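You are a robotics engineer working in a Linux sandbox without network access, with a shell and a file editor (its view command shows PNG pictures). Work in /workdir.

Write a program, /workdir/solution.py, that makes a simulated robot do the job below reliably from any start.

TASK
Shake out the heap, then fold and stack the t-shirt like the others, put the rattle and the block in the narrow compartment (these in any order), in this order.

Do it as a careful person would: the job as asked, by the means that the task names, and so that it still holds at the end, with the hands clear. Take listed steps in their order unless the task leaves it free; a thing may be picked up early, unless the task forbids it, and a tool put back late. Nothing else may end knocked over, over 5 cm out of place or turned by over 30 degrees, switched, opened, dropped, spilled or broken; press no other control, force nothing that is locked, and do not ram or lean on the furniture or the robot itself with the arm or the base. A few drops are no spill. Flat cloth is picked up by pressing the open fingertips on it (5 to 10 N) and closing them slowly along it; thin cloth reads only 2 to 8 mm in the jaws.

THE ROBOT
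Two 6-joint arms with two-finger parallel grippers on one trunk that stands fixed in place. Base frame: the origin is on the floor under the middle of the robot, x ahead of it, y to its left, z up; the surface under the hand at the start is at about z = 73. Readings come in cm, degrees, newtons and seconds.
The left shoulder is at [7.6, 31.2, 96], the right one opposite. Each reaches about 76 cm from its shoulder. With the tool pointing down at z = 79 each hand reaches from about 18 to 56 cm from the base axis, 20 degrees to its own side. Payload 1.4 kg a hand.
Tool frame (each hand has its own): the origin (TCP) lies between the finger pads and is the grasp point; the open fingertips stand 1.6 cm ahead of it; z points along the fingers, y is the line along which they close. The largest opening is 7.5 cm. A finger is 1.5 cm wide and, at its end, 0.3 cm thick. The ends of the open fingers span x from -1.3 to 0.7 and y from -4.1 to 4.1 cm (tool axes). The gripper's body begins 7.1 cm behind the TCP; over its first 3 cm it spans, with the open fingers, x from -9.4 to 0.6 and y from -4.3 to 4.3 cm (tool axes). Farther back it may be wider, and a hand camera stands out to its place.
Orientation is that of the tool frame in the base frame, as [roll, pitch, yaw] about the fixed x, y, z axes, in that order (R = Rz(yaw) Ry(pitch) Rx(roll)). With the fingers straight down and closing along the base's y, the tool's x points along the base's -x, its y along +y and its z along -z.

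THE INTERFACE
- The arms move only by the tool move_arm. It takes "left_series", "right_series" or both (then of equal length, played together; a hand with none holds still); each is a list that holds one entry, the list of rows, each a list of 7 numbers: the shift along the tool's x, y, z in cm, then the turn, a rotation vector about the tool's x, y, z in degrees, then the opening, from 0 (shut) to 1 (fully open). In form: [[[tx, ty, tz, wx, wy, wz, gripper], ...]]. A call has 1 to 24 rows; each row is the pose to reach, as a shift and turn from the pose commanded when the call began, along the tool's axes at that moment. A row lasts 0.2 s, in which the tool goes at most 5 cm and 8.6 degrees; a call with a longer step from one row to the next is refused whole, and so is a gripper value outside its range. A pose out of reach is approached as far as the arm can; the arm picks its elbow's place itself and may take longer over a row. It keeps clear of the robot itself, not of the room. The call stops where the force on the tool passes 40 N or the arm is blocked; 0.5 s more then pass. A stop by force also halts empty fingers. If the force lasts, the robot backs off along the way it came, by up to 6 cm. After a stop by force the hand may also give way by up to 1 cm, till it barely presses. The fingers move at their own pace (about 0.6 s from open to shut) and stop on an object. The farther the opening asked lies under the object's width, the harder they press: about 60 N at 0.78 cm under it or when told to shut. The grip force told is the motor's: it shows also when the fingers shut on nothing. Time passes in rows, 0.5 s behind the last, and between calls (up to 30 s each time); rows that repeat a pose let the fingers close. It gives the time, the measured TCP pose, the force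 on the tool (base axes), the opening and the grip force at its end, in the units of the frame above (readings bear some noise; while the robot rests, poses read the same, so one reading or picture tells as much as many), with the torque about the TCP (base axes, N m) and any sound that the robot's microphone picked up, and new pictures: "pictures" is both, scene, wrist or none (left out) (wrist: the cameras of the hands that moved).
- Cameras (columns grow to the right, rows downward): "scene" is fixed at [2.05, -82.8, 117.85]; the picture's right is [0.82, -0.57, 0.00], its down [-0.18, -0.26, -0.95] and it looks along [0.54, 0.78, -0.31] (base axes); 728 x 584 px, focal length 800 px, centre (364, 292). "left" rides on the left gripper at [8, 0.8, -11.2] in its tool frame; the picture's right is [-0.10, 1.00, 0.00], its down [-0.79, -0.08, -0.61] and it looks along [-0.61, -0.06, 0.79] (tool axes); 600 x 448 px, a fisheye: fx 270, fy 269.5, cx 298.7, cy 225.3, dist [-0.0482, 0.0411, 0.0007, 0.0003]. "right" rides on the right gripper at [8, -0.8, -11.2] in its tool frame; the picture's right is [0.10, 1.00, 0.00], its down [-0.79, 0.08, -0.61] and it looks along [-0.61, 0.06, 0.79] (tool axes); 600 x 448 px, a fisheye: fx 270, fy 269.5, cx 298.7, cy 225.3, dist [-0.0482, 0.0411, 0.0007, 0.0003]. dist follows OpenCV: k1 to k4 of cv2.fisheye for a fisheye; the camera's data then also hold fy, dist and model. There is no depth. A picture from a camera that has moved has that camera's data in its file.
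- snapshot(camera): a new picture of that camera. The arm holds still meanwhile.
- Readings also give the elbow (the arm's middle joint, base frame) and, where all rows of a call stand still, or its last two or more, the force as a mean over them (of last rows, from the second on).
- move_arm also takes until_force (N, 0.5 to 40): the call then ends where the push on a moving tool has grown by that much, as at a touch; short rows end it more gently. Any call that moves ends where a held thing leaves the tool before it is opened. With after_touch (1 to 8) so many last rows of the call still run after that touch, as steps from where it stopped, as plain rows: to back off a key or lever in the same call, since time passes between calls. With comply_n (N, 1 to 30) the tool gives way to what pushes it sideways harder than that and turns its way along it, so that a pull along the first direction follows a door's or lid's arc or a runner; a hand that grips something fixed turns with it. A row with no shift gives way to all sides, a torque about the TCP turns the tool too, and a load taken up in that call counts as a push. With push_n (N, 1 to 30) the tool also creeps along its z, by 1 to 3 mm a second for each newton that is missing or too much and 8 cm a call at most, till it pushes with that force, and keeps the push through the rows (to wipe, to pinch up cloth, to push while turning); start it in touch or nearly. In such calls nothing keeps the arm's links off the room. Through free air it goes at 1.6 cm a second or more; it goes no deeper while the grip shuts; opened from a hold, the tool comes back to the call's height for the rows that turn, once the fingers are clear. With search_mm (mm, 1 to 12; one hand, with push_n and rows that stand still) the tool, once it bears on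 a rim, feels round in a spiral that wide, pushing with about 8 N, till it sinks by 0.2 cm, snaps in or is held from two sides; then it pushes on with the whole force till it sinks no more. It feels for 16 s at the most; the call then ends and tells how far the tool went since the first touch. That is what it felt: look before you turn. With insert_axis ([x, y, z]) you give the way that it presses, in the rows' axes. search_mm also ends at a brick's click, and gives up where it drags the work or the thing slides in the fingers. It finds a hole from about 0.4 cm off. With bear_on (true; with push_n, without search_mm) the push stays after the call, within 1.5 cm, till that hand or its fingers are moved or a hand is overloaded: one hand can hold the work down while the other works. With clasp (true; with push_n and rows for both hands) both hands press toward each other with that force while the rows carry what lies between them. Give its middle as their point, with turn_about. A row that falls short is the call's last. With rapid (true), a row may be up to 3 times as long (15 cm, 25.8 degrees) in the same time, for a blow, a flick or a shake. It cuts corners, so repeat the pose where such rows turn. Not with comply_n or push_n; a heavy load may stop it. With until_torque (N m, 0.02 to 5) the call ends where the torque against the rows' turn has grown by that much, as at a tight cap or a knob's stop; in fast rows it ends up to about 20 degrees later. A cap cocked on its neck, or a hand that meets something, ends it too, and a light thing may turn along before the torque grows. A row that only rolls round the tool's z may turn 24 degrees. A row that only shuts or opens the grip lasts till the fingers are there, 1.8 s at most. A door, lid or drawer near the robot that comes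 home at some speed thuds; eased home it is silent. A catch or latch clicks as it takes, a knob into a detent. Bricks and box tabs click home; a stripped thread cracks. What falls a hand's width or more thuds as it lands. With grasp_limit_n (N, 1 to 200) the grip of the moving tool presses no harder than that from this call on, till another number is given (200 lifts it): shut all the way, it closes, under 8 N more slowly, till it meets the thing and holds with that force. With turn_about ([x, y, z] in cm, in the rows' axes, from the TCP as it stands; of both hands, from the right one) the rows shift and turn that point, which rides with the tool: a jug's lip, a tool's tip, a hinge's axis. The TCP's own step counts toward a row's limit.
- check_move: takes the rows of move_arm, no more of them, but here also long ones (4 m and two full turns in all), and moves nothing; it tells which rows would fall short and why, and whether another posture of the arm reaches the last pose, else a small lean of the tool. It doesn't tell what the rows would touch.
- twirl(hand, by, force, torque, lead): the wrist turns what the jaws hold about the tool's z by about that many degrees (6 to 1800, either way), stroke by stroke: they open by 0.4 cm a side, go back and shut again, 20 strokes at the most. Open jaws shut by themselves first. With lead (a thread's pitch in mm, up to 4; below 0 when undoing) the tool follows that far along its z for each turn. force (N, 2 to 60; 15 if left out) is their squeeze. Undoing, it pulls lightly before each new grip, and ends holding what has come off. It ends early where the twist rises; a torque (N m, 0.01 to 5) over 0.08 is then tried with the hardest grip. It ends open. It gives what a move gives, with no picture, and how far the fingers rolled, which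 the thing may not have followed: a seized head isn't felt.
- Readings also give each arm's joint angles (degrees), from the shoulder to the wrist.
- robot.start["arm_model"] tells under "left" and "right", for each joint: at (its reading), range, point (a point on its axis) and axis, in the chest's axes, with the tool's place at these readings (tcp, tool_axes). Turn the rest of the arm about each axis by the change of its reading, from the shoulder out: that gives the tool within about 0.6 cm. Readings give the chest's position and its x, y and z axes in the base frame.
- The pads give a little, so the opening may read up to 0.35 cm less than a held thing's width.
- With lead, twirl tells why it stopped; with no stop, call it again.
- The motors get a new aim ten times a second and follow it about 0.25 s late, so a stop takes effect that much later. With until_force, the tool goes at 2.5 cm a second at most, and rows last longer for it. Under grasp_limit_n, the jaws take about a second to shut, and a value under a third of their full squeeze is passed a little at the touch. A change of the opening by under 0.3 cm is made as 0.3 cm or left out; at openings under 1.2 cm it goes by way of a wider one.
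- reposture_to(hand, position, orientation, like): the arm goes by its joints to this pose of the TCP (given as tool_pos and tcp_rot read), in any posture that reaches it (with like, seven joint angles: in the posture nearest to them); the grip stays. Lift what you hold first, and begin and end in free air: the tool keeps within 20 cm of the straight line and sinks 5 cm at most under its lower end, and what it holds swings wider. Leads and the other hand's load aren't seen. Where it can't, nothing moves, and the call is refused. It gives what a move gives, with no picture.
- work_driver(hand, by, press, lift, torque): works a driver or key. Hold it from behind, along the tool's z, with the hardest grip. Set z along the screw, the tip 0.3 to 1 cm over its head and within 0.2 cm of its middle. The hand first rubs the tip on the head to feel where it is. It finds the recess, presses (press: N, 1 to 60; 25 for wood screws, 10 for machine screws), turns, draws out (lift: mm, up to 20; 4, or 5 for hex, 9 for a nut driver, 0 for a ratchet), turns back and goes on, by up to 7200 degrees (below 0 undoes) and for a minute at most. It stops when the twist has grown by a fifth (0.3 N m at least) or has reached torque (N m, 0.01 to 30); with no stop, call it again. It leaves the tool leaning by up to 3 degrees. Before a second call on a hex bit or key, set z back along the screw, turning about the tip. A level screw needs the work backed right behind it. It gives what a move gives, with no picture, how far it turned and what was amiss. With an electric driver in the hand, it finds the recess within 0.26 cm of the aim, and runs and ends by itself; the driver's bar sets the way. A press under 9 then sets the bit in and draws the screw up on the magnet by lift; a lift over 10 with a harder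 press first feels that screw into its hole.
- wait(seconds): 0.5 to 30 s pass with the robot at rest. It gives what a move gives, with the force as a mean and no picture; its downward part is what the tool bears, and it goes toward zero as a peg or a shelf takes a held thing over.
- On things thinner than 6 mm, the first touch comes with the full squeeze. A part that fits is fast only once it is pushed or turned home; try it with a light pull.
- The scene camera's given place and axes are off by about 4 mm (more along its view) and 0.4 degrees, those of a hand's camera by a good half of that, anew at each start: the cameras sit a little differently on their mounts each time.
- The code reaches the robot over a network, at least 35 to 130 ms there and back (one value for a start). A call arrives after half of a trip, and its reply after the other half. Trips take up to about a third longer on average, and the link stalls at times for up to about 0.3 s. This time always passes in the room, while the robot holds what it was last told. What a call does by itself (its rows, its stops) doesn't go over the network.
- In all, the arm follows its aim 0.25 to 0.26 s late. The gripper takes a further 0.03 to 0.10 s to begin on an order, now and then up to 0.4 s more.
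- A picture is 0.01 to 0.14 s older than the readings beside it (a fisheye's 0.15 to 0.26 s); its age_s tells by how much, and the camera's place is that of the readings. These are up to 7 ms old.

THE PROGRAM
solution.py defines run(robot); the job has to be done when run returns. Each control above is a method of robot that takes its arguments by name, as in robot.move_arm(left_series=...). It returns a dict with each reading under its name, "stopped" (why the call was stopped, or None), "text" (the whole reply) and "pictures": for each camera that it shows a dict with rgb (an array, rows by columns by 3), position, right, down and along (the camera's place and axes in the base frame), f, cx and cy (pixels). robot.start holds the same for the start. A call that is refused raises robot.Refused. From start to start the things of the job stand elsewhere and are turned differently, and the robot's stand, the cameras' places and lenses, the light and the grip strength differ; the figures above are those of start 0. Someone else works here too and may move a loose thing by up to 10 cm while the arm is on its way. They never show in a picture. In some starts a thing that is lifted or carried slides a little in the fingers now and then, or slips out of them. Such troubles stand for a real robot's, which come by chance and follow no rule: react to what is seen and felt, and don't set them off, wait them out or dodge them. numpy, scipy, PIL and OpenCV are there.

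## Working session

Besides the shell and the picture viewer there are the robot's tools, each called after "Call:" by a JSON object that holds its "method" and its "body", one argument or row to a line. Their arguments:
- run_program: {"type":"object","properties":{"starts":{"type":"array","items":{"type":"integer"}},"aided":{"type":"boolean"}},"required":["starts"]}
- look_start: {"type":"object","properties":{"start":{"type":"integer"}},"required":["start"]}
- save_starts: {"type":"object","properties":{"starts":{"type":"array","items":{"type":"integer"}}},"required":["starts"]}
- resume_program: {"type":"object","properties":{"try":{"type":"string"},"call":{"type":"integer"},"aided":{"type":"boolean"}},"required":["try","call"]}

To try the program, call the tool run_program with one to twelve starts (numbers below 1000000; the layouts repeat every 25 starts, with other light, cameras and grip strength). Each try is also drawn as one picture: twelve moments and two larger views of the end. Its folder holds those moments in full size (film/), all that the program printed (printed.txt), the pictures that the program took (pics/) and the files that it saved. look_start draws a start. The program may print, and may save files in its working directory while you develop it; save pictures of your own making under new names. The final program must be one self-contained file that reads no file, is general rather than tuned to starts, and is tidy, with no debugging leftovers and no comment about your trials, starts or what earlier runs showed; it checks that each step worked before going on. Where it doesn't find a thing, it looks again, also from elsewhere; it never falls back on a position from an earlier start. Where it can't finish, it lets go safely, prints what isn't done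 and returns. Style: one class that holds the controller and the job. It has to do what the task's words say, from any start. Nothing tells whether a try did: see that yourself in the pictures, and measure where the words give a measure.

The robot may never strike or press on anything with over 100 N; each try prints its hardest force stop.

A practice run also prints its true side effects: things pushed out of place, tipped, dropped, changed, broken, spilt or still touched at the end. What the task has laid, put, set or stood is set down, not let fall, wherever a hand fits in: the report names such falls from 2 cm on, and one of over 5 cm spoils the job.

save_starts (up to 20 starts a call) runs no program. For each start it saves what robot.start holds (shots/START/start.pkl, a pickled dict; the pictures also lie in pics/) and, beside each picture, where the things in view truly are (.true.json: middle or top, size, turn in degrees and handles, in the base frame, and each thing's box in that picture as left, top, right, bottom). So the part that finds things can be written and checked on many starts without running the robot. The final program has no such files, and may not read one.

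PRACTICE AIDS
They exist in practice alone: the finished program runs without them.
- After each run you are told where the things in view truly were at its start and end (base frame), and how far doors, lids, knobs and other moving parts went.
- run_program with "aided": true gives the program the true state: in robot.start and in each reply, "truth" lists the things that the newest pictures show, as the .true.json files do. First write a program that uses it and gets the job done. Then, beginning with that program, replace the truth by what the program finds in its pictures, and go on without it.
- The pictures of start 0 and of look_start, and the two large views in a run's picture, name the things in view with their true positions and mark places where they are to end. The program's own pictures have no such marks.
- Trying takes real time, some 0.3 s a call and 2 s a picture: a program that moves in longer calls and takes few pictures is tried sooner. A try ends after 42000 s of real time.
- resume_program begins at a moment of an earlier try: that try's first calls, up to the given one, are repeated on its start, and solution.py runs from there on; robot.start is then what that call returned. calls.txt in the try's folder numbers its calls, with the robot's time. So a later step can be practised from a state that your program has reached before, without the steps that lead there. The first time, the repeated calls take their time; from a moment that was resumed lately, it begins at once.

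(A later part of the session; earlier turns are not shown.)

Call:
{"method": "run_program", "body": {
  "starts": [612,613,614,615,616,617,618,619,620,621,622,623]
}}

```text
start 612: the program ran to its end; ended at 405 s after 214 calls; force stops 0; side effects: none; picture: runs/042_start612/film.png
truly, at the start (base frame, cm): green baby t-shirt middle [47.9, -0.1, 75.3], its own corners (two of the hem, then the upper outer ends) [[39.1, -2.3, 73.2], [46.2, -8.0, 74.5], [53.7, -8.7, 74.1], [44.1, 10.0, 73.1]], the middle of its top edge [58.7, -3.1, 74.5], 24% lying open; rattle middle [51.4, 37.2, 74.6], turned -173.0 degrees; narrow compartment top [65.9, -32.3, 73.6], turned -84.0 degrees; block middle [38.1, 42.5, 74.9], turned -71.0 degrees; folded baby t-shirt middle [48.3, -34.6, 76.6], turned -83.0 degrees; folded baby t-shirt middle [48.8, -33.7, 74.6], turned -85.0 degrees
truly, at the end (base frame, cm): green baby t-shirt middle [46.4, -34.1, 79.1], its own corners (two of the hem, then the upper outer ends) [[53.1, -31.5, 78.6], [53.0, -37.3, 78.6], [51.8, -30.0, 79.8], [50.1, -34.9, 78.2]], the middle of its top edge [55.9, -34.4, 77.8], 27% lying open; rattle middle [66.0, -35.2, 75.2], turned 98.0 degrees; narrow compartment top [65.1, -31.3, 73.6], turned -83.0 degrees; block middle [64.6, -24.8, 75.5], turned -171.0 degrees
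truly, parts that move: light switch rocker turns from -7 (shut) to 7 (open) degrees: -7 at the start, -7 to -7 on the way, -7 at the end

start 613: the program ran to its end; ended at 409 s after 201 calls; force stops 0; side effects: none; picture: runs/042_start613/film.png
truly, at the start (base frame, cm): green baby t-shirt middle [39.8, -33.7, 75.3], its own corners (two of the hem, then the upper outer ends) [[31.2, -31.1, 73.2], [34.4, -39.6, 74.6], [40.4, -44.1, 74.2], [41.7, -23.1, 73.1]], the middle of its top edge [47.6, -41.9, 74.5], 24% lying open; rattle middle [62.1, -0.6, 74.6], turned 71.0 degrees; narrow compartment top [36.0, -59.3, 73.6], turned -130.0 degrees; block middle [46.8, -15.6, 74.9], turned -51.0 degrees; folded baby t-shirt middle [22.3, -48.1, 76.6], turned -129.0 degrees; folded baby t-shirt middle [23.2, -47.9, 74.6], turned -132.0 degrees; wooden gift tray middle [26.2, -51.0, 74.3], turned -130.0 degrees
truly, at the end (base frame, cm): green baby t-shirt middle [24.7, -50.9, 79.1], its own corners (two of the hem, then the upper outer ends) [[32.2, -54.8, 79.6], [28.6, -57.9, 79.5], [30.0, -51.3, 80.1], [25.5, -49.5, 79.2]], the middle of its top edge [31.5, -57.2, 78.5], 26% lying open; rattle middle [36.9, -64.5, 75.2], turned -129.0 degrees; narrow compartment top [39.3, -62.0, 73.6], turned -130.0 degrees; block middle [42.9, -56.9, 75.5], turned -129.0 degrees; folded baby t-shirt middle [25.4, -51.0, 76.6], turned -128.0 degrees; folded baby t-shirt middle [26.3, -50.7, 74.6], turned -131.0 degrees; wooden gift tray middle [29.4, -53.8, 74.3], turned -130.0 degrees
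truly, parts that move: light switch rocker turns from -7 (shut) to 7 (open) degrees: -7 at the start, -7 to -7 on the way, -7 at the end

start 614: the program ran to its end; ended at 422 s after 236 calls; force stops 0; side effects: none; picture: runs/042_start614/film.png
truly, at the start (base frame, cm): green baby t-shirt middle [35.7, -5.0, 75.3], its own corners (two of the hem, then the upper outer ends) [[27.2, -8.3, 73.2], [35.0, -13.1, 74.5], [42.5, -12.9, 74.1], [30.7, 4.5, 73.1]], the middle of its top edge [46.8, -6.8, 74.5], 24% lying open; rattle middle [34.6, 18.8, 74.6], turned -57.0 degrees; narrow compartment top [57.1, -48.5, 73.6], turned -110.0 degrees; block middle [28.6, 33.3, 74.9], turned -99.0 degrees; folded baby t-shirt middle [40.4, -42.6, 76.6], turned -109.0 degrees; folded baby t-shirt middle [40.7, -42.4, 74.6], turned -112.0 degrees; wooden gift tray middle [45.1, -44.0, 74.3], turned -110.0 degrees
truly, at the end (base frame, cm): green baby t-shirt middle [39.2, -42.0, 79.0], its own corners (two of the hem, then the upper outer ends) [[46.7, -42.3, 79.7], [46.2, -47.9, 78.6], [46.1, -40.2, 79.0], [38.1, -42.5, 78.2]], the middle of its top edge [48.0, -44.2, 79.1], 26% lying open; rattle middle [55.3, -52.9, 75.2], turned 69.0 degrees; narrow compartment top [56.7, -48.7, 73.6], turned -111.0 degrees; block middle [59.0, -43.1, 75.5], turned 100.0 degrees; folded baby t-shirt middle [40.0, -42.7, 76.6], turned -110.0 degrees; light switch rocker middle [68.6, 42.0, 114.3], turned to -7.0 degrees (shut -7.0, open 7.0)
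truly, parts that move: light switch rocker turns from -7 (shut) to 7 (open) degrees: -7 at the start, -7 to -7 on the way, -7 at the end

start 615: the program ran to its end; ended at 476 s after 219 calls; force stops 0; side effects: none; picture: runs/042_start615/film.png
truly, at the start (base frame, cm): green baby t-shirt middle [34.4, -34.4, 75.3], its own corners (two of the hem, then the upper outer ends) [[25.5, -32.8, 73.2], [29.6, -40.9, 74.5], [36.1, -44.7, 74.1], [35.2, -23.7, 73.1]], the middle of its top edge [43.0, -41.7, 74.5], 24% lying open; rattle middle [63.1, -6.2, 74.6], turned -94.0 degrees; narrow compartment top [21.4, -71.4, 73.6], turned -111.0 degrees; block middle [51.4, 4.5, 74.9], turned -53.0 degrees; wooden gift tray middle [9.4, -66.7, 74.3], turned -111.0 degrees; folded baby t-shirt middle [4.7, -65.3, 76.6], turned -110.0 degrees; folded baby t-shirt middle [5.5, -64.7, 74.6], turned -113.0 degrees
truly, at the end (base frame, cm): green baby t-shirt middle [3.7, -65.2, 79.0], its own corners (two of the hem, then the upper outer ends) [[9.4, -61.0, 78.7], [10.4, -66.9, 78.2], [5.3, -65.3, 79.9], [8.9, -54.9, 73.7]], the middle of its top edge [12.7, -69.4, 79.0], 30% lying open; rattle middle [20.2, -76.2, 75.2], turned -111.0 degrees; narrow compartment top [22.0, -71.2, 73.6], turned -110.0 degrees; block middle [23.5, -64.3, 75.5], turned -94.0 degrees; folded baby t-shirt middle [4.8, -65.6, 76.6], turned -106.0 degrees
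truly, parts that move: light switch rocker turns from -7 (shut) to 7 (open) degrees: -7 at the start, -7 to -7 on the way, -7 at the end

start 616: the program ran to its end; ended at 401 s after 198 calls; force stops 0; side effects: none; picture: runs/042_start616/film.png
truly, at the start (base frame, cm): green baby t-shirt middle [44.8, -28.9, 75.3], its own corners (two of the hem, then the upper outer ends) [[36.1, -31.8, 73.2], [43.7, -36.9, 74.5], [51.2, -37.1, 74.1], [40.2, -19.2, 73.1]], the middle of its top edge [55.8, -31.1, 74.5], 24% lying open; rattle middle [40.7, -4.9, 74.6], turned -47.0 degrees; narrow compartment top [64.3, -59.4, 73.6], turned -83.0 degrees; block middle [51.2, 15.9, 74.9], turned -176.0 degrees; folded baby t-shirt middle [46.8, -61.9, 76.6], turned -82.0 degrees; folded baby t-shirt middle [47.3, -61.0, 74.6], turned -84.0 degrees; wooden gift tray middle [51.6, -60.9, 74.3], turned -83.0 degrees
truly, at the end (base frame, cm): green baby t-shirt middle [44.5, -60.0, 79.4], its own corners (two of the hem, then the upper outer ends) [[49.9, -56.9, 79.8], [53.1, -62.4, 79.0], [48.6, -56.7, 81.1], [41.9, -58.5, 78.1]], the middle of its top edge [53.8, -59.0, 78.2], 24% lying open; rattle middle [64.0, -61.6, 75.2], turned -83.0 degrees; narrow compartment top [63.7, -58.7, 73.6], turned -83.0 degrees; block middle [63.8, -52.3, 75.5], turned 156.0 degrees
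truly, parts that move: light switch rocker turns from -7 (shut) to 7 (open) degrees: -7 at the start, -7 to -7 on the way, -7 at the end

start 617: the program ran to its end; ended at 416 s after 211 calls; force stops 0; side effects: none; picture: runs/042_start617/film.png
truly, at the start (base frame, cm): green baby t-shirt middle [48.4, 0.1, 75.3], its own corners (two of the hem, then the upper outer ends) [[39.3, 0.2, 73.2], [44.9, -7.1, 74.5], [51.9, -9.7, 74.1], [47.3, 10.8, 73.1]], the middle of its top edge [58.1, -5.5, 74.5], 24% lying open; rattle middle [36.8, 30.0, 74.6], turned 152.0 degrees; narrow compartment top [66.0, -41.6, 73.6], turned -105.0 degrees; block middle [41.2, 45.6, 74.9], turned 61.0 degrees; folded baby t-shirt middle [48.8, -37.3, 76.6], turned -104.0 degrees; folded baby t-shirt middle [49.2, -36.9, 74.6], turned -107.0 degrees; wooden gift tray middle [53.6, -38.2, 74.3], turned -105.0 degrees
truly, at the end (base frame, cm): green baby t-shirt middle [47.6, -37.2, 79.1], its own corners (two of the hem, then the upper outer ends) [[54.0, -36.3, 78.3], [53.3, -43.0, 79.3], [52.0, -36.7, 79.8], [48.9, -36.5, 78.2]], the middle of its top edge [56.0, -40.8, 77.8], 27% lying open; rattle middle [64.5, -45.9, 75.2], turned -104.0 degrees; narrow compartment top [65.6, -41.4, 73.6], turned -105.0 degrees; block middle [67.3, -35.4, 75.5], turned -74.0 degrees; folded baby t-shirt middle [48.4, -37.3, 76.6], turned -103.0 degrees
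truly, parts that move: light switch rocker turns from -7 (shut) to 7 (open) degrees: -7 at the start, -7 to -7 on the way, -7 at the end

start 618: the program ran to its end; ended at 413 s after 211 calls; force stops 0; side effects: none; picture: runs/042_start618/film.png
truly, at the start (base frame, cm): green baby t-shirt middle [47.2, 10.0, 75.3], its own corners (two of the hem, then the upper outer ends) [[38.1, 11.0, 73.2], [42.8, 3.2, 74.5], [49.6, -0.1, 74.1], [47.1, 20.7, 73.1]], the middle of its top edge [56.2, 3.3, 74.5], 24% lying open; rattle middle [49.8, 37.0, 74.6], turned 31.0 degrees; narrow compartment top [71.1, -21.2, 73.6], turned -93.0 degrees; block middle [31.7, 39.4, 74.9], turned 151.0 degrees; folded baby t-shirt middle [53.3, -20.7, 76.6], turned -92.0 degrees; folded baby t-shirt middle [53.9, -20.2, 74.6], turned -94.0 degrees; wooden gift tray middle [58.2, -20.5, 74.3], turned -93.0 degrees
truly, at the end (base frame, cm): green baby t-shirt middle [51.1, -20.8, 79.2], its own corners (two of the hem, then the upper outer ends) [[58.5, -21.6, 78.7], [58.6, -20.9, 79.1], [53.7, -16.2, 80.4], [48.5, -19.9, 78.4]], the middle of its top edge [59.9, -20.4, 78.9], 24% lying open; rattle middle [70.3, -24.9, 75.2], turned -89.0 degrees; narrow compartment top [70.1, -21.0, 73.6], turned -90.0 degrees; block middle [70.1, -14.5, 75.5], turned 1.0 degrees; folded baby t-shirt middle [52.4, -21.4, 76.6], turned -89.0 degrees; folded baby t-shirt middle [53.0, -20.9, 74.6], turned -91.0 degrees; wooden gift tray middle [57.3, -21.0, 74.3], turned -90.0 degrees
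truly, parts that move: light switch rocker turns from -7 (shut) to 7 (open) degrees: -7 at the start, -7 to -7 on the way, -7 at the end

start 619: the program ran to its end; ended at 522 s after 260 calls; force stops 0; side effects: none; picture: runs/042_start619/film.png
truly, at the start (base frame, cm): green baby t-shirt middle [36.6, -39.6, 75.3], its own corners (two of the hem, then the upper outer ends) [[29.1, -34.4, 73.2], [29.5, -43.5, 74.5], [33.9, -49.6, 74.1], [41.6, -30.1, 73.1]], the middle of its top edge [41.4, -49.7, 74.5], 24% lying open; rattle middle [66.1, -15.3, 74.6], turned -34.0 degrees; narrow compartment top [21.3, -74.3, 73.6], turned -120.0 degrees; block middle [41.0, -12.0, 74.9], turned -97.0 degrees; folded baby t-shirt middle [5.8, -65.7, 76.6], turned -119.0 degrees
truly, at the end (base frame, cm): green baby t-shirt middle [3.7, -64.5, 79.8], its own corners (two of the hem, then the upper outer ends) [[8.3, -68.4, 79.7], [10.2, -68.1, 78.5], [8.3, -67.4, 81.3], [4.1, -61.4, 80.6]], the middle of its top edge [11.0, -69.2, 78.9], 21% lying open; rattle middle [20.1, -77.3, 75.2], turned -120.0 degrees; narrow compartment top [21.6, -74.4, 73.6], turned -120.0 degrees; block middle [24.4, -67.8, 75.5], turned 122.0 degrees; folded baby t-shirt middle [6.1, -65.8, 76.6], turned -119.0 degrees
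truly, parts that move: light switch rocker turns from -7 (shut) to 7 (open) degrees: -7 at the start, -7 to -7 on the way, -7 at the end
Trouble in stack: the cloth could not be pinched.
Trouble in stack: the cloth could not be pinched.
Trouble in square up: the shirt's edges are off those of the pile.
Trouble in square up: the shirt's edges are off those of the pile.
Not done: folding and stacking the shirt neatly (the shirt's edges are off those of the pile).

start 620: the program ran to its end; ended at 397 s after 200 calls; force stops 0; side effects: none; picture: runs/042_start620/film.png
truly, at the start (base frame, cm): green baby t-shirt middle [42.9, -33.2, 75.3], its own corners (two of the hem, then the upper outer ends) [[35.5, -27.9, 73.2], [35.9, -37.0, 74.5], [40.1, -43.2, 74.1], [48.1, -23.8, 73.1]], the middle of its top edge [47.6, -43.4, 74.5], 24% lying open; rattle middle [58.5, -16.2, 74.6], turned -109.0 degrees; narrow compartment top [22.1, -68.9, 73.6], turned -159.0 degrees; block middle [53.2, 7.6, 74.9], turned 27.0 degrees; folded baby t-shirt middle [15.4, -52.5, 76.6], turned -158.0 degrees; folded baby t-shirt middle [15.8, -52.5, 74.6], turned -160.0 degrees; wooden gift tray middle [17.5, -56.9, 74.3], turned -159.0 degrees
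truly, at the end (base frame, cm): green baby t-shirt middle [16.1, -55.8, 78.9], its own corners (two of the hem, then the upper outer ends) [[18.5, -62.3, 78.8], [14.5, -62.3, 78.9], [19.9, -58.7, 79.5], [16.0, -60.5, 78.9]], the middle of its top edge [19.6, -65.2, 78.0], 29% lying open; rattle middle [18.9, -73.6, 75.2], turned 19.0 degrees; narrow compartment top [22.0, -73.1, 73.6], turned -162.0 degrees; block middle [27.9, -70.2, 75.5], turned -71.0 degrees; folded baby t-shirt middle [16.1, -56.4, 76.6], turned -161.0 degrees; folded baby t-shirt middle [16.4, -56.4, 74.6], turned -164.0 degrees; wooden gift tray middle [18.0, -60.9, 74.3], turned -162.0 degrees
truly, parts that move: light switch rocker turns from -7 (shut) to 7 (open) degrees: -7 at the start, -7 to -7 on the way, -7 at the end

start 621: the program ran to its end; ended at 385 s after 205 calls; force stops 0; side effects: none; picture: runs/042_start621/film.png
truly, at the start (base frame, cm): green baby t-shirt middle [34.6, -14.1, 75.3], its own corners (two of the hem, then the upper outer ends) [[25.5, -13.2, 73.2], [30.3, -21.0, 74.5], [37.1, -24.2, 74.1], [34.4, -3.4, 73.1]], the middle of its top edge [43.7, -20.6, 74.5], 24% lying open; rattle middle [48.5, 19.7, 74.6], turned -20.0 degrees; narrow compartment top [50.2, -55.7, 73.6], turned -101.0 degrees; block middle [58.2, 29.9, 74.9], turned 85.0 degrees; folded baby t-shirt middle [32.7, -52.8, 76.6], turned -100.0 degrees
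truly, at the end (base frame, cm): green baby t-shirt middle [32.4, -52.9, 79.2], its own corners (two of the hem, then the upper outer ends) [[40.3, -53.5, 79.8], [37.8, -55.0, 78.2], [39.4, -51.1, 79.8], [30.6, -50.9, 78.8]], the middle of its top edge [42.0, -54.5, 78.8], 27% lying open; rattle middle [48.7, -60.1, 75.2], turned -102.0 degrees; narrow compartment top [50.6, -56.1, 73.6], turned -102.0 degrees; block middle [50.6, -50.6, 75.5], turned 4.0 degrees
truly, parts that move: light switch rocker turns from -7 (shut) to 7 (open) degrees: -7 at the start, -7 to -7 on the way, -7 at the end

start 622: the program ran to its end; ended at 379 s after 208 calls; force stops 0; side effects: none; picture: runs/042_start622/film.png
truly, at the start (base frame, cm): green baby t-shirt middle [47.1, -4.9, 75.3], its own corners (two of the hem, then the upper outer ends) [[38.0, -4.8, 73.2], [43.6, -12.1, 74.5], [50.6, -14.7, 74.1], [45.9, 5.8, 73.1]], the middle of its top edge [56.9, -10.5, 74.5], 24% lying open; rattle middle [40.7, 39.3, 74.6], turned -101.0 degrees; narrow compartment top [65.1, -43.3, 73.6], turned -87.0 degrees; block middle [38.9, 22.0, 74.9], turned -47.0 degrees; folded baby t-shirt middle [47.4, -44.7, 76.6], turned -85.0 degrees; folded baby t-shirt middle [48.0, -44.1, 74.6], turned -88.0 degrees
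truly, at the end (base frame, cm): green baby t-shirt middle [45.7, -43.6, 79.2], its own corners (two of the hem, then the upper outer ends) [[52.8, -39.9, 79.1], [52.9, -47.5, 78.9], [49.0, -39.4, 80.4], [46.1, -46.2, 78.2]], the middle of its top edge [55.2, -44.1, 77.9], 25% lying open; rattle middle [64.4, -46.3, 75.2], turned 92.0 degrees; narrow compartment top [64.5, -42.8, 73.6], turned -88.0 degrees; block middle [64.0, -36.7, 75.5], turned -87.0 degrees
truly, parts that move: light switch rocker turns from -7 (shut) to 7 (open) degrees: -7 at the start, -7 to -7 on the way, -7 at the end

start 623: the program ran to its end; ended at 428 s after 231 calls; force stops 0; side effects: none; picture: runs/042_start623/film.png
truly, at the start (base frame, cm): green baby t-shirt middle [47.5, 10.5, 75.3], its own corners (two of the hem, then the upper outer ends) [[39.7, 5.8, 73.2], [48.2, 2.5, 74.5], [55.6, 3.9, 74.1], [41.0, 19.0, 73.1]], the middle of its top edge [58.8, 10.7, 74.5], 24% lying open; rattle middle [48.3, 32.0, 74.6], turned 156.0 degrees; narrow compartment top [65.2, -33.3, 73.6], turned -106.0 degrees; block middle [33.2, 46.7, 74.9], turned -21.0 degrees; folded baby t-shirt middle [48.1, -28.9, 76.6], turned -105.0 degrees; folded baby t-shirt middle [48.5, -28.5, 74.6], turned -107.0 degrees; wooden gift tray middle [52.8, -29.8, 74.3], turned -106.0 degrees
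truly, at the end (base frame, cm): green baby t-shirt middle [46.4, -27.8, 79.1], its own corners (two of the hem, then the upper outer ends) [[51.5, -30.8, 78.8], [51.0, -29.0, 78.6], [52.3, -26.8, 79.1], [48.0, -27.0, 79.0]], the middle of its top edge [56.1, -31.2, 77.8], 30% lying open; rattle middle [64.1, -36.1, 75.2], turned -105.0 degrees; narrow compartment top [64.6, -32.3, 73.6], turned -105.0 degrees; block middle [66.3, -26.1, 75.5], turned 134.0 degrees; folded baby t-shirt middle [47.4, -28.2, 76.6], turned -103.0 degrees; folded baby t-shirt middle [47.8, -27.9, 74.6], turned -106.0 degrees; wooden gift tray middle [52.2, -29.1, 74.3], turned -105.0 degrees
truly, parts that move: light switch rocker turns from -7 (shut) to 7 (open) degrees: -7 at the start, -7 to -7 on the way, -7 at the end
Trouble in make room: a move was stopped: stopped in row 2 (left hand): the held thing left the tool; the commanded pose is now the measured one.
Trouble in spread: the shirt did not fall open.
```

```bash
cd /workdir/dev; md5sum ../solution.py; python judge.py 042 2>&1 | tail -30
```

```text
1f07a66bb43f98d9a8082bc8f20c1285  ../solution.py
612 size 18.4x20.4 edges [-0.6  1.   0.6 -0.1] out 1.3 slant 3 | size 18.3x19.7 edges [-0.5  0.8  0.2 -0.5] out 1.0 slant 19
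613 size 17.9x20.1 edges [-0.8  0.7  0.1  0.1] out 1.1 slant 4 | size 18.0x20.3 edges [-0.6  0.7  0.3  0.2] out 1.1 slant 14
614 size 18.2x19.6 edges [ 0.5 -0.3 -0.2 -0.2] out 0.7 slant 15 | size 18.2x19.4 edges [ 0.4 -0.2 -0.3 -0.2] out 0.7 slant 3
615 size 21.5x18.7 edges [ 1.8  1.6  0.1 -1.3] out 1.5 slant 3 | size 23.1x18.7 edges [ 3.7  1.4  0.1 -1.3] out 2.1 slant 25
616 size 17.2x17.6 edges [ 0.8 -1.6 -0.5 -1.8] out 0.8 slant 13 | size 17.4x18.5 edges [ 0.6 -1.2  0.1 -1.5] out 1.0 slant 21
617 size 18.5x19.7 edges [-0.   0.6  0.2 -0.3] out 1.1 slant 4 | size 18.4x19.6 edges [-0.2  0.6 -0.1 -0.2] out 1.1 slant 3
618 size 16.7x19.0 edges [ 0.6 -1.9  0.4 -1.2] out 0.8 slant 3 | size 16.7x18.8 edges [ 0.6 -1.9  0.1 -1.1] out 0.7 slant 2
619 size 17.4x17.2 edges [-1.6  1.   0.9 -3.6] out 2.3 slant 13 | size 17.7x17.6 edges [-1.5  1.1  1.5 -3.7] out 2.4 slant 7
620 size 18.5x19.7 edges [ 0.4  0.1  0.2 -0.4] out 0.9 slant 13 | size 18.7x20.4 edges [ 0.6  0.1  0.6 -0.1] out 0.9 slant 5
621 size 17.7x19.5 edges [-0.7  0.4 -0.6  0.2] out 1.2 slant 3 | size 17.7x19.4 edges [-0.8  0.5 -0.4 -0. ] out 1.1 slant 13
622 size 17.5x19.8 edges [-0.5  0.   0.1 -0.2] out 1.3 slant 4 | size 17.4x19.3 edges [-0.8  0.2 -0.4 -0.2] out 1.2 slant 20
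623 size 19.6x20.1 edges [0.9 0.7 0.1 0.1] out 1.2 slant 14 | size 19.6x20.3 edges [ 0.9  0.8 -0.1  0.5] out 1.4 slant 3
```

View /tmp/v.png

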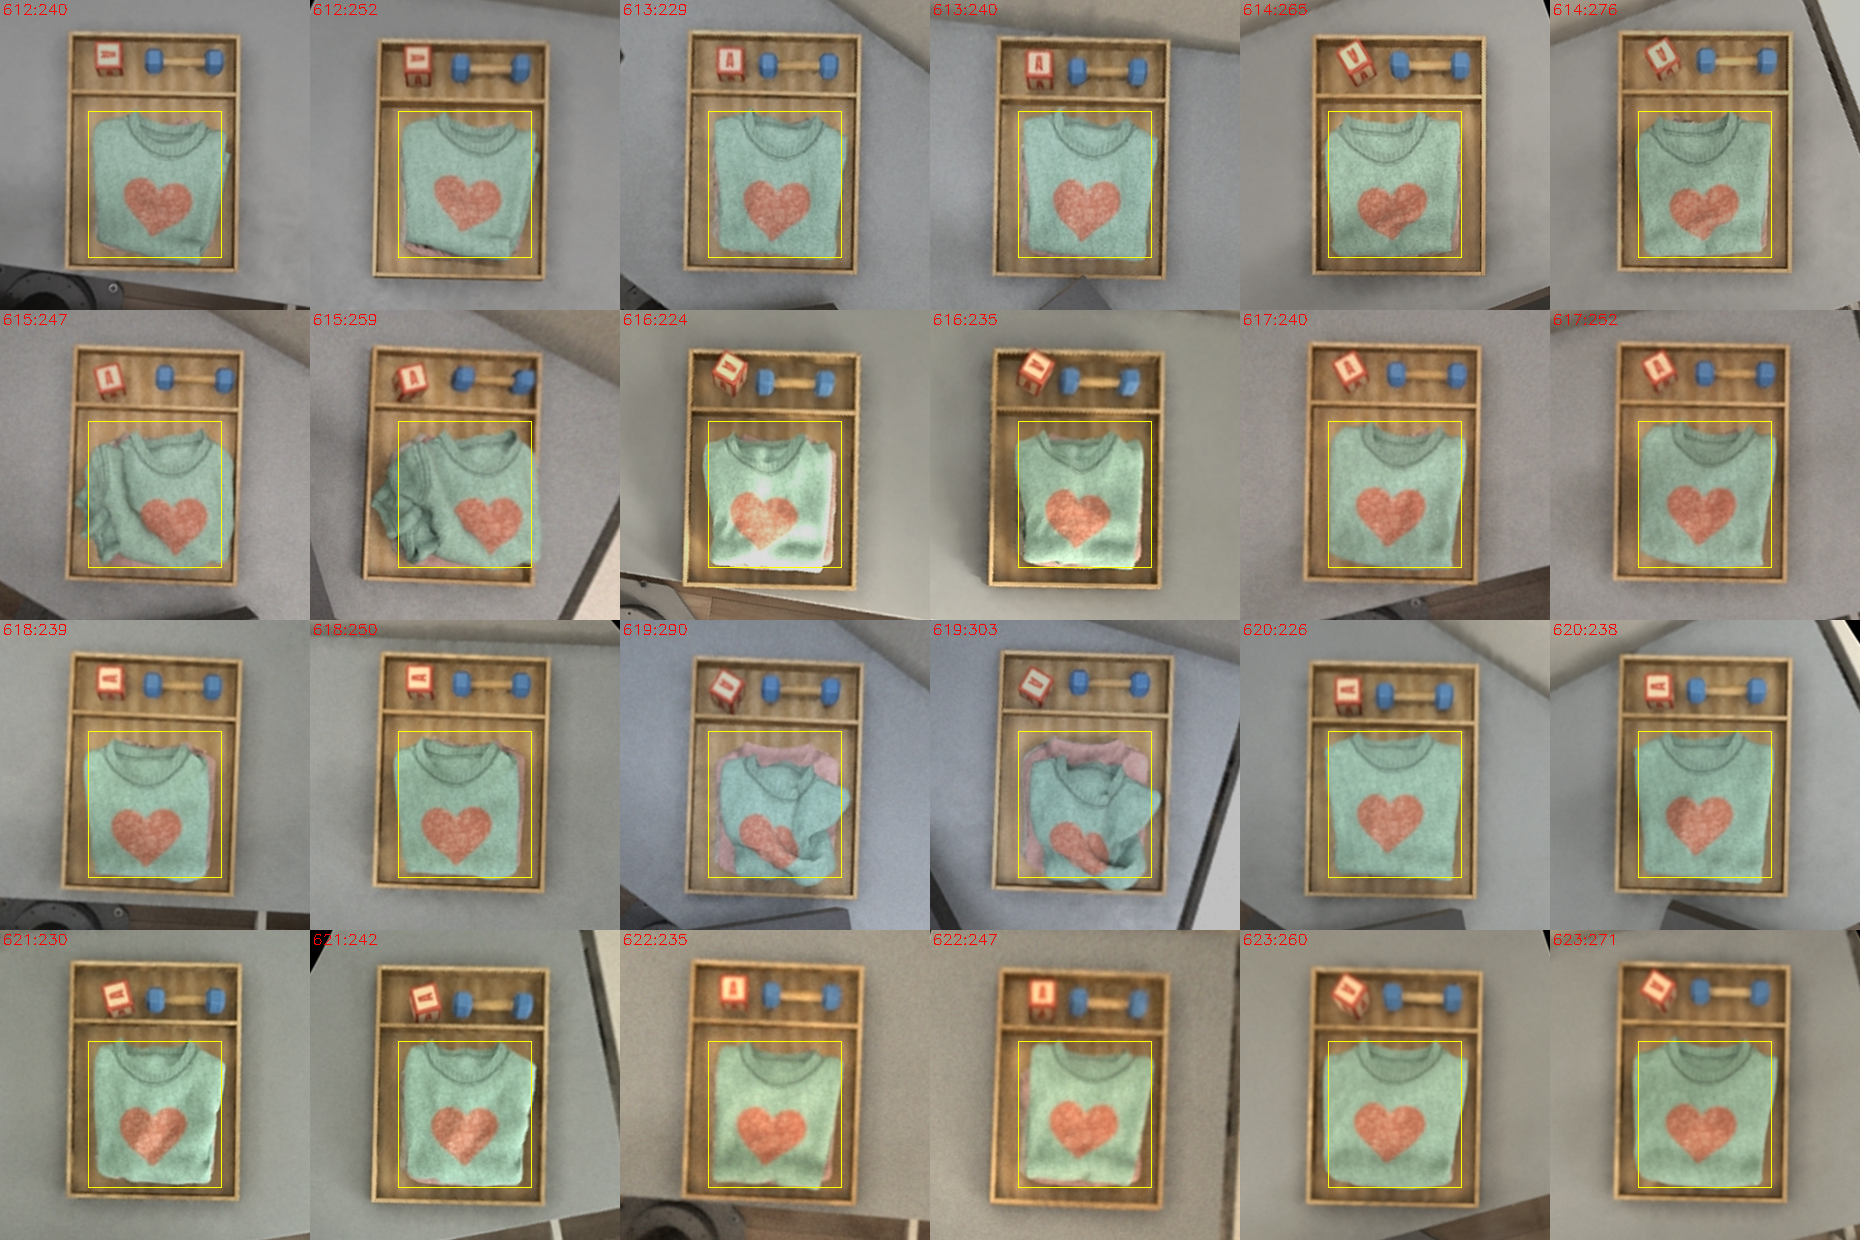

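```bash
cd /workdir/runs; ls -ld --time-style=full-iso 042_start6* | awk '{print $7,$9}'; for s in 615 619 623; do echo == $s; cat 042_start$s/printed.txt; done; cat ../dev/judge.py
```

```text
11:43:03.260861954 042_start612
11:43:47.432863817 042_start613
11:43:38.684863448 042_start614
11:44:54.428866643 042_start615
11:42:56.440861667 042_start616
11:42:28.232860477 042_start617
11:43:34.316863264 042_start618
11:53:24.952888176 042_start619
11:40:10.104854651 042_start620
11:40:19.964855067 042_start621
11:39:43.664853536 042_start622
11:43:52.912864049 042_start623
== 615
== 619
Trouble in stack: the cloth could not be pinched.
Trouble in stack: the cloth could not be pinched.
Trouble in square up: the shirt's edges are off those of the pile.
Trouble in square up: the shirt's edges are off those of the pile.
Not done: folding and stacking the shirt neatly (the shirt's edges are off those of the pile).
== 623
Trouble in make room: a move was stopped: stopped in row 2 (left hand): the held thing left the tool; the commanded pose is now the measured one.
Trouble in spread: the shirt did not fall open.
"""judge.py RUN [starts]: measure the final tray from a run's own pictures (no log needed)"""
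from lg import *
import json
run=sys.argv[1];S=sys.argv[2].split(',') if len(sys.argv)>2 else sorted((p.split('start')[1] for p in glob.glob(f'/workdir/runs/{run}_start*')),key=int)
START=Log('034','160').E[0]['r'];ims=[]
for s in S:
    D=f'/workdir/runs/{run}_start{s}/pics/';g=GiftPacker(SimpleNamespace(start=START,Refused=KeyError))
    F=sorted(f for f in os.listdir(D) if f.endswith('.json') and 'scene' not in f and not f.startswith('000'))
    def view(f):
        p={k:np.array(v) if isinstance(v,list) else v for k,v in json.load(open(D+f)).items()};p['rgb']=cv2.imread(D+f[:-4]+'png')[...,::-1].copy();h=f[4:-5]
        eye,A=g.mount[h];rot=Rotation.from_matrix(np.array([p['right'],p['down'],p['along']]).T@A).as_matrix();tip=p['position']-rot@eye
        g.reading=dict(START,**{h+'_tool_pos':tip+rot@TCP,h+'_tcp_rot':Rotation.from_matrix(rot).as_euler('xyz',degrees=True),h+'_grip_width':0.0})
        v=g.interpret(h,p);v.name=f[:-5];return v
    G=[]
    for f in F:
        p=np.array(json.load(open(D+f))['position']);h=f[4:-5];last=next((x for x in G[::-1] if x[0]==h),None)
        if last and np.linalg.norm(last[1]-p)<.3 and int(f[:3])-int(last[2][-1][:3])==1: last[2].append(f)
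        else: G.append((h,p,[f]))
    best=lambda x:min(map(view,x[2]),key=lambda v:v.glare)
    n=0;V=[]
    while n<len(G)-1 and G[n][0]=='left' and G[n+1][0]=='right' and n<18: n+=2
    V=[best(x) for x in G[:n]];heap=g.calibrate(V)['heap'];g.table=g.see_table(V,heap);V+=[best(x) for x in G[n:n+3]];g.calibrate(V);g.table=g.see_table(V,heap)
    home=g.see_tray([V[n]]) or g.see_tray(V);g.tray=home;p0=g.see_pile(V[n]);off=within(home,p0[0]);da=azimuth(p0[1])-azimuth(home[1])
    R=[x for x in G if x[0]=='right'];row=[];txt=[]
    def measure(v):
        t=g.see_tray([v]);t=t[0],t[1]*np.sign(t[1]@home[1]);fr=(spot(t,*off),toward(azimuth(t[1])+da))
        b=outside(GRID,*fr,PILE_SIZE);m=grown(b<0,morph(g.from_above(v,79.0,v.cloth)[0]&(b<8),cv2.MORPH_OPEN,1));c=GRID[filled(m.shape,outlines(m)[:1])];x,y=within(fr,c)
        ys=np.arange(y.min()+1,y.max()-1,.5);xs=np.arange(x.min()+1,x.max()-1,.5)
        P=[[-x[abs(y-k)<.3].min() for k in ys],[x[abs(y-k)<.3].max() for k in ys],[-y[abs(x-k)<.3].min() for k in xs]]
        eye,ax=g.camera(v);W=310;u=(np.arange(W)-W/2)*42/W;c0=(spot(fr,0,4),fr[1])
        im=cv2.remap(v.picture['rgb'],to_pixels(v.picture,(spot(c0,u[None],-u[:,None],79)-eye)@ax.T),None,cv2.INTER_CUBIC).astype(float);im=np.clip(im*140/max(30,np.median(im)),0,255).astype(np.uint8)
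        cv2.polylines(im,[np.int32([(W/2+a*W/42,W/2-b*W/42) for a,b in zip(*within(c0,corners(*fr,PILE_SIZE)))])],True,(255,255,0),1);cv2.putText(im,f'{s}:{v.name[:3]}',(2,14),0,.5,(255,0,0),1)
        return im,f"size {np.ptp(x):.1f}x{np.ptp(y):.1f} edges {np.array([-x.min()-9,x.max()-9,-y.min()-9.95,y.max()-9.95])} out {max(max(p)-np.median(p) for p in P):.1f} slant {np.degrees(np.arctan2(length(eye-fr[0]),eye[2]-79)):.0f}"
    end=best(R[-1]);near=next(v for v in map(best,R[-2::-1]) if g.camera(v)[0][2]>100)
    for v in (near,end):
        try: im,t=measure(v);ims.append(im);txt.append(t)
        except Exception as e: ims.append(np.zeros((310,310,3),np.uint8));txt.append(repr(e)[:40])
    print(s,' | '.join(txt),flush=True)
grid(ims,6)
```

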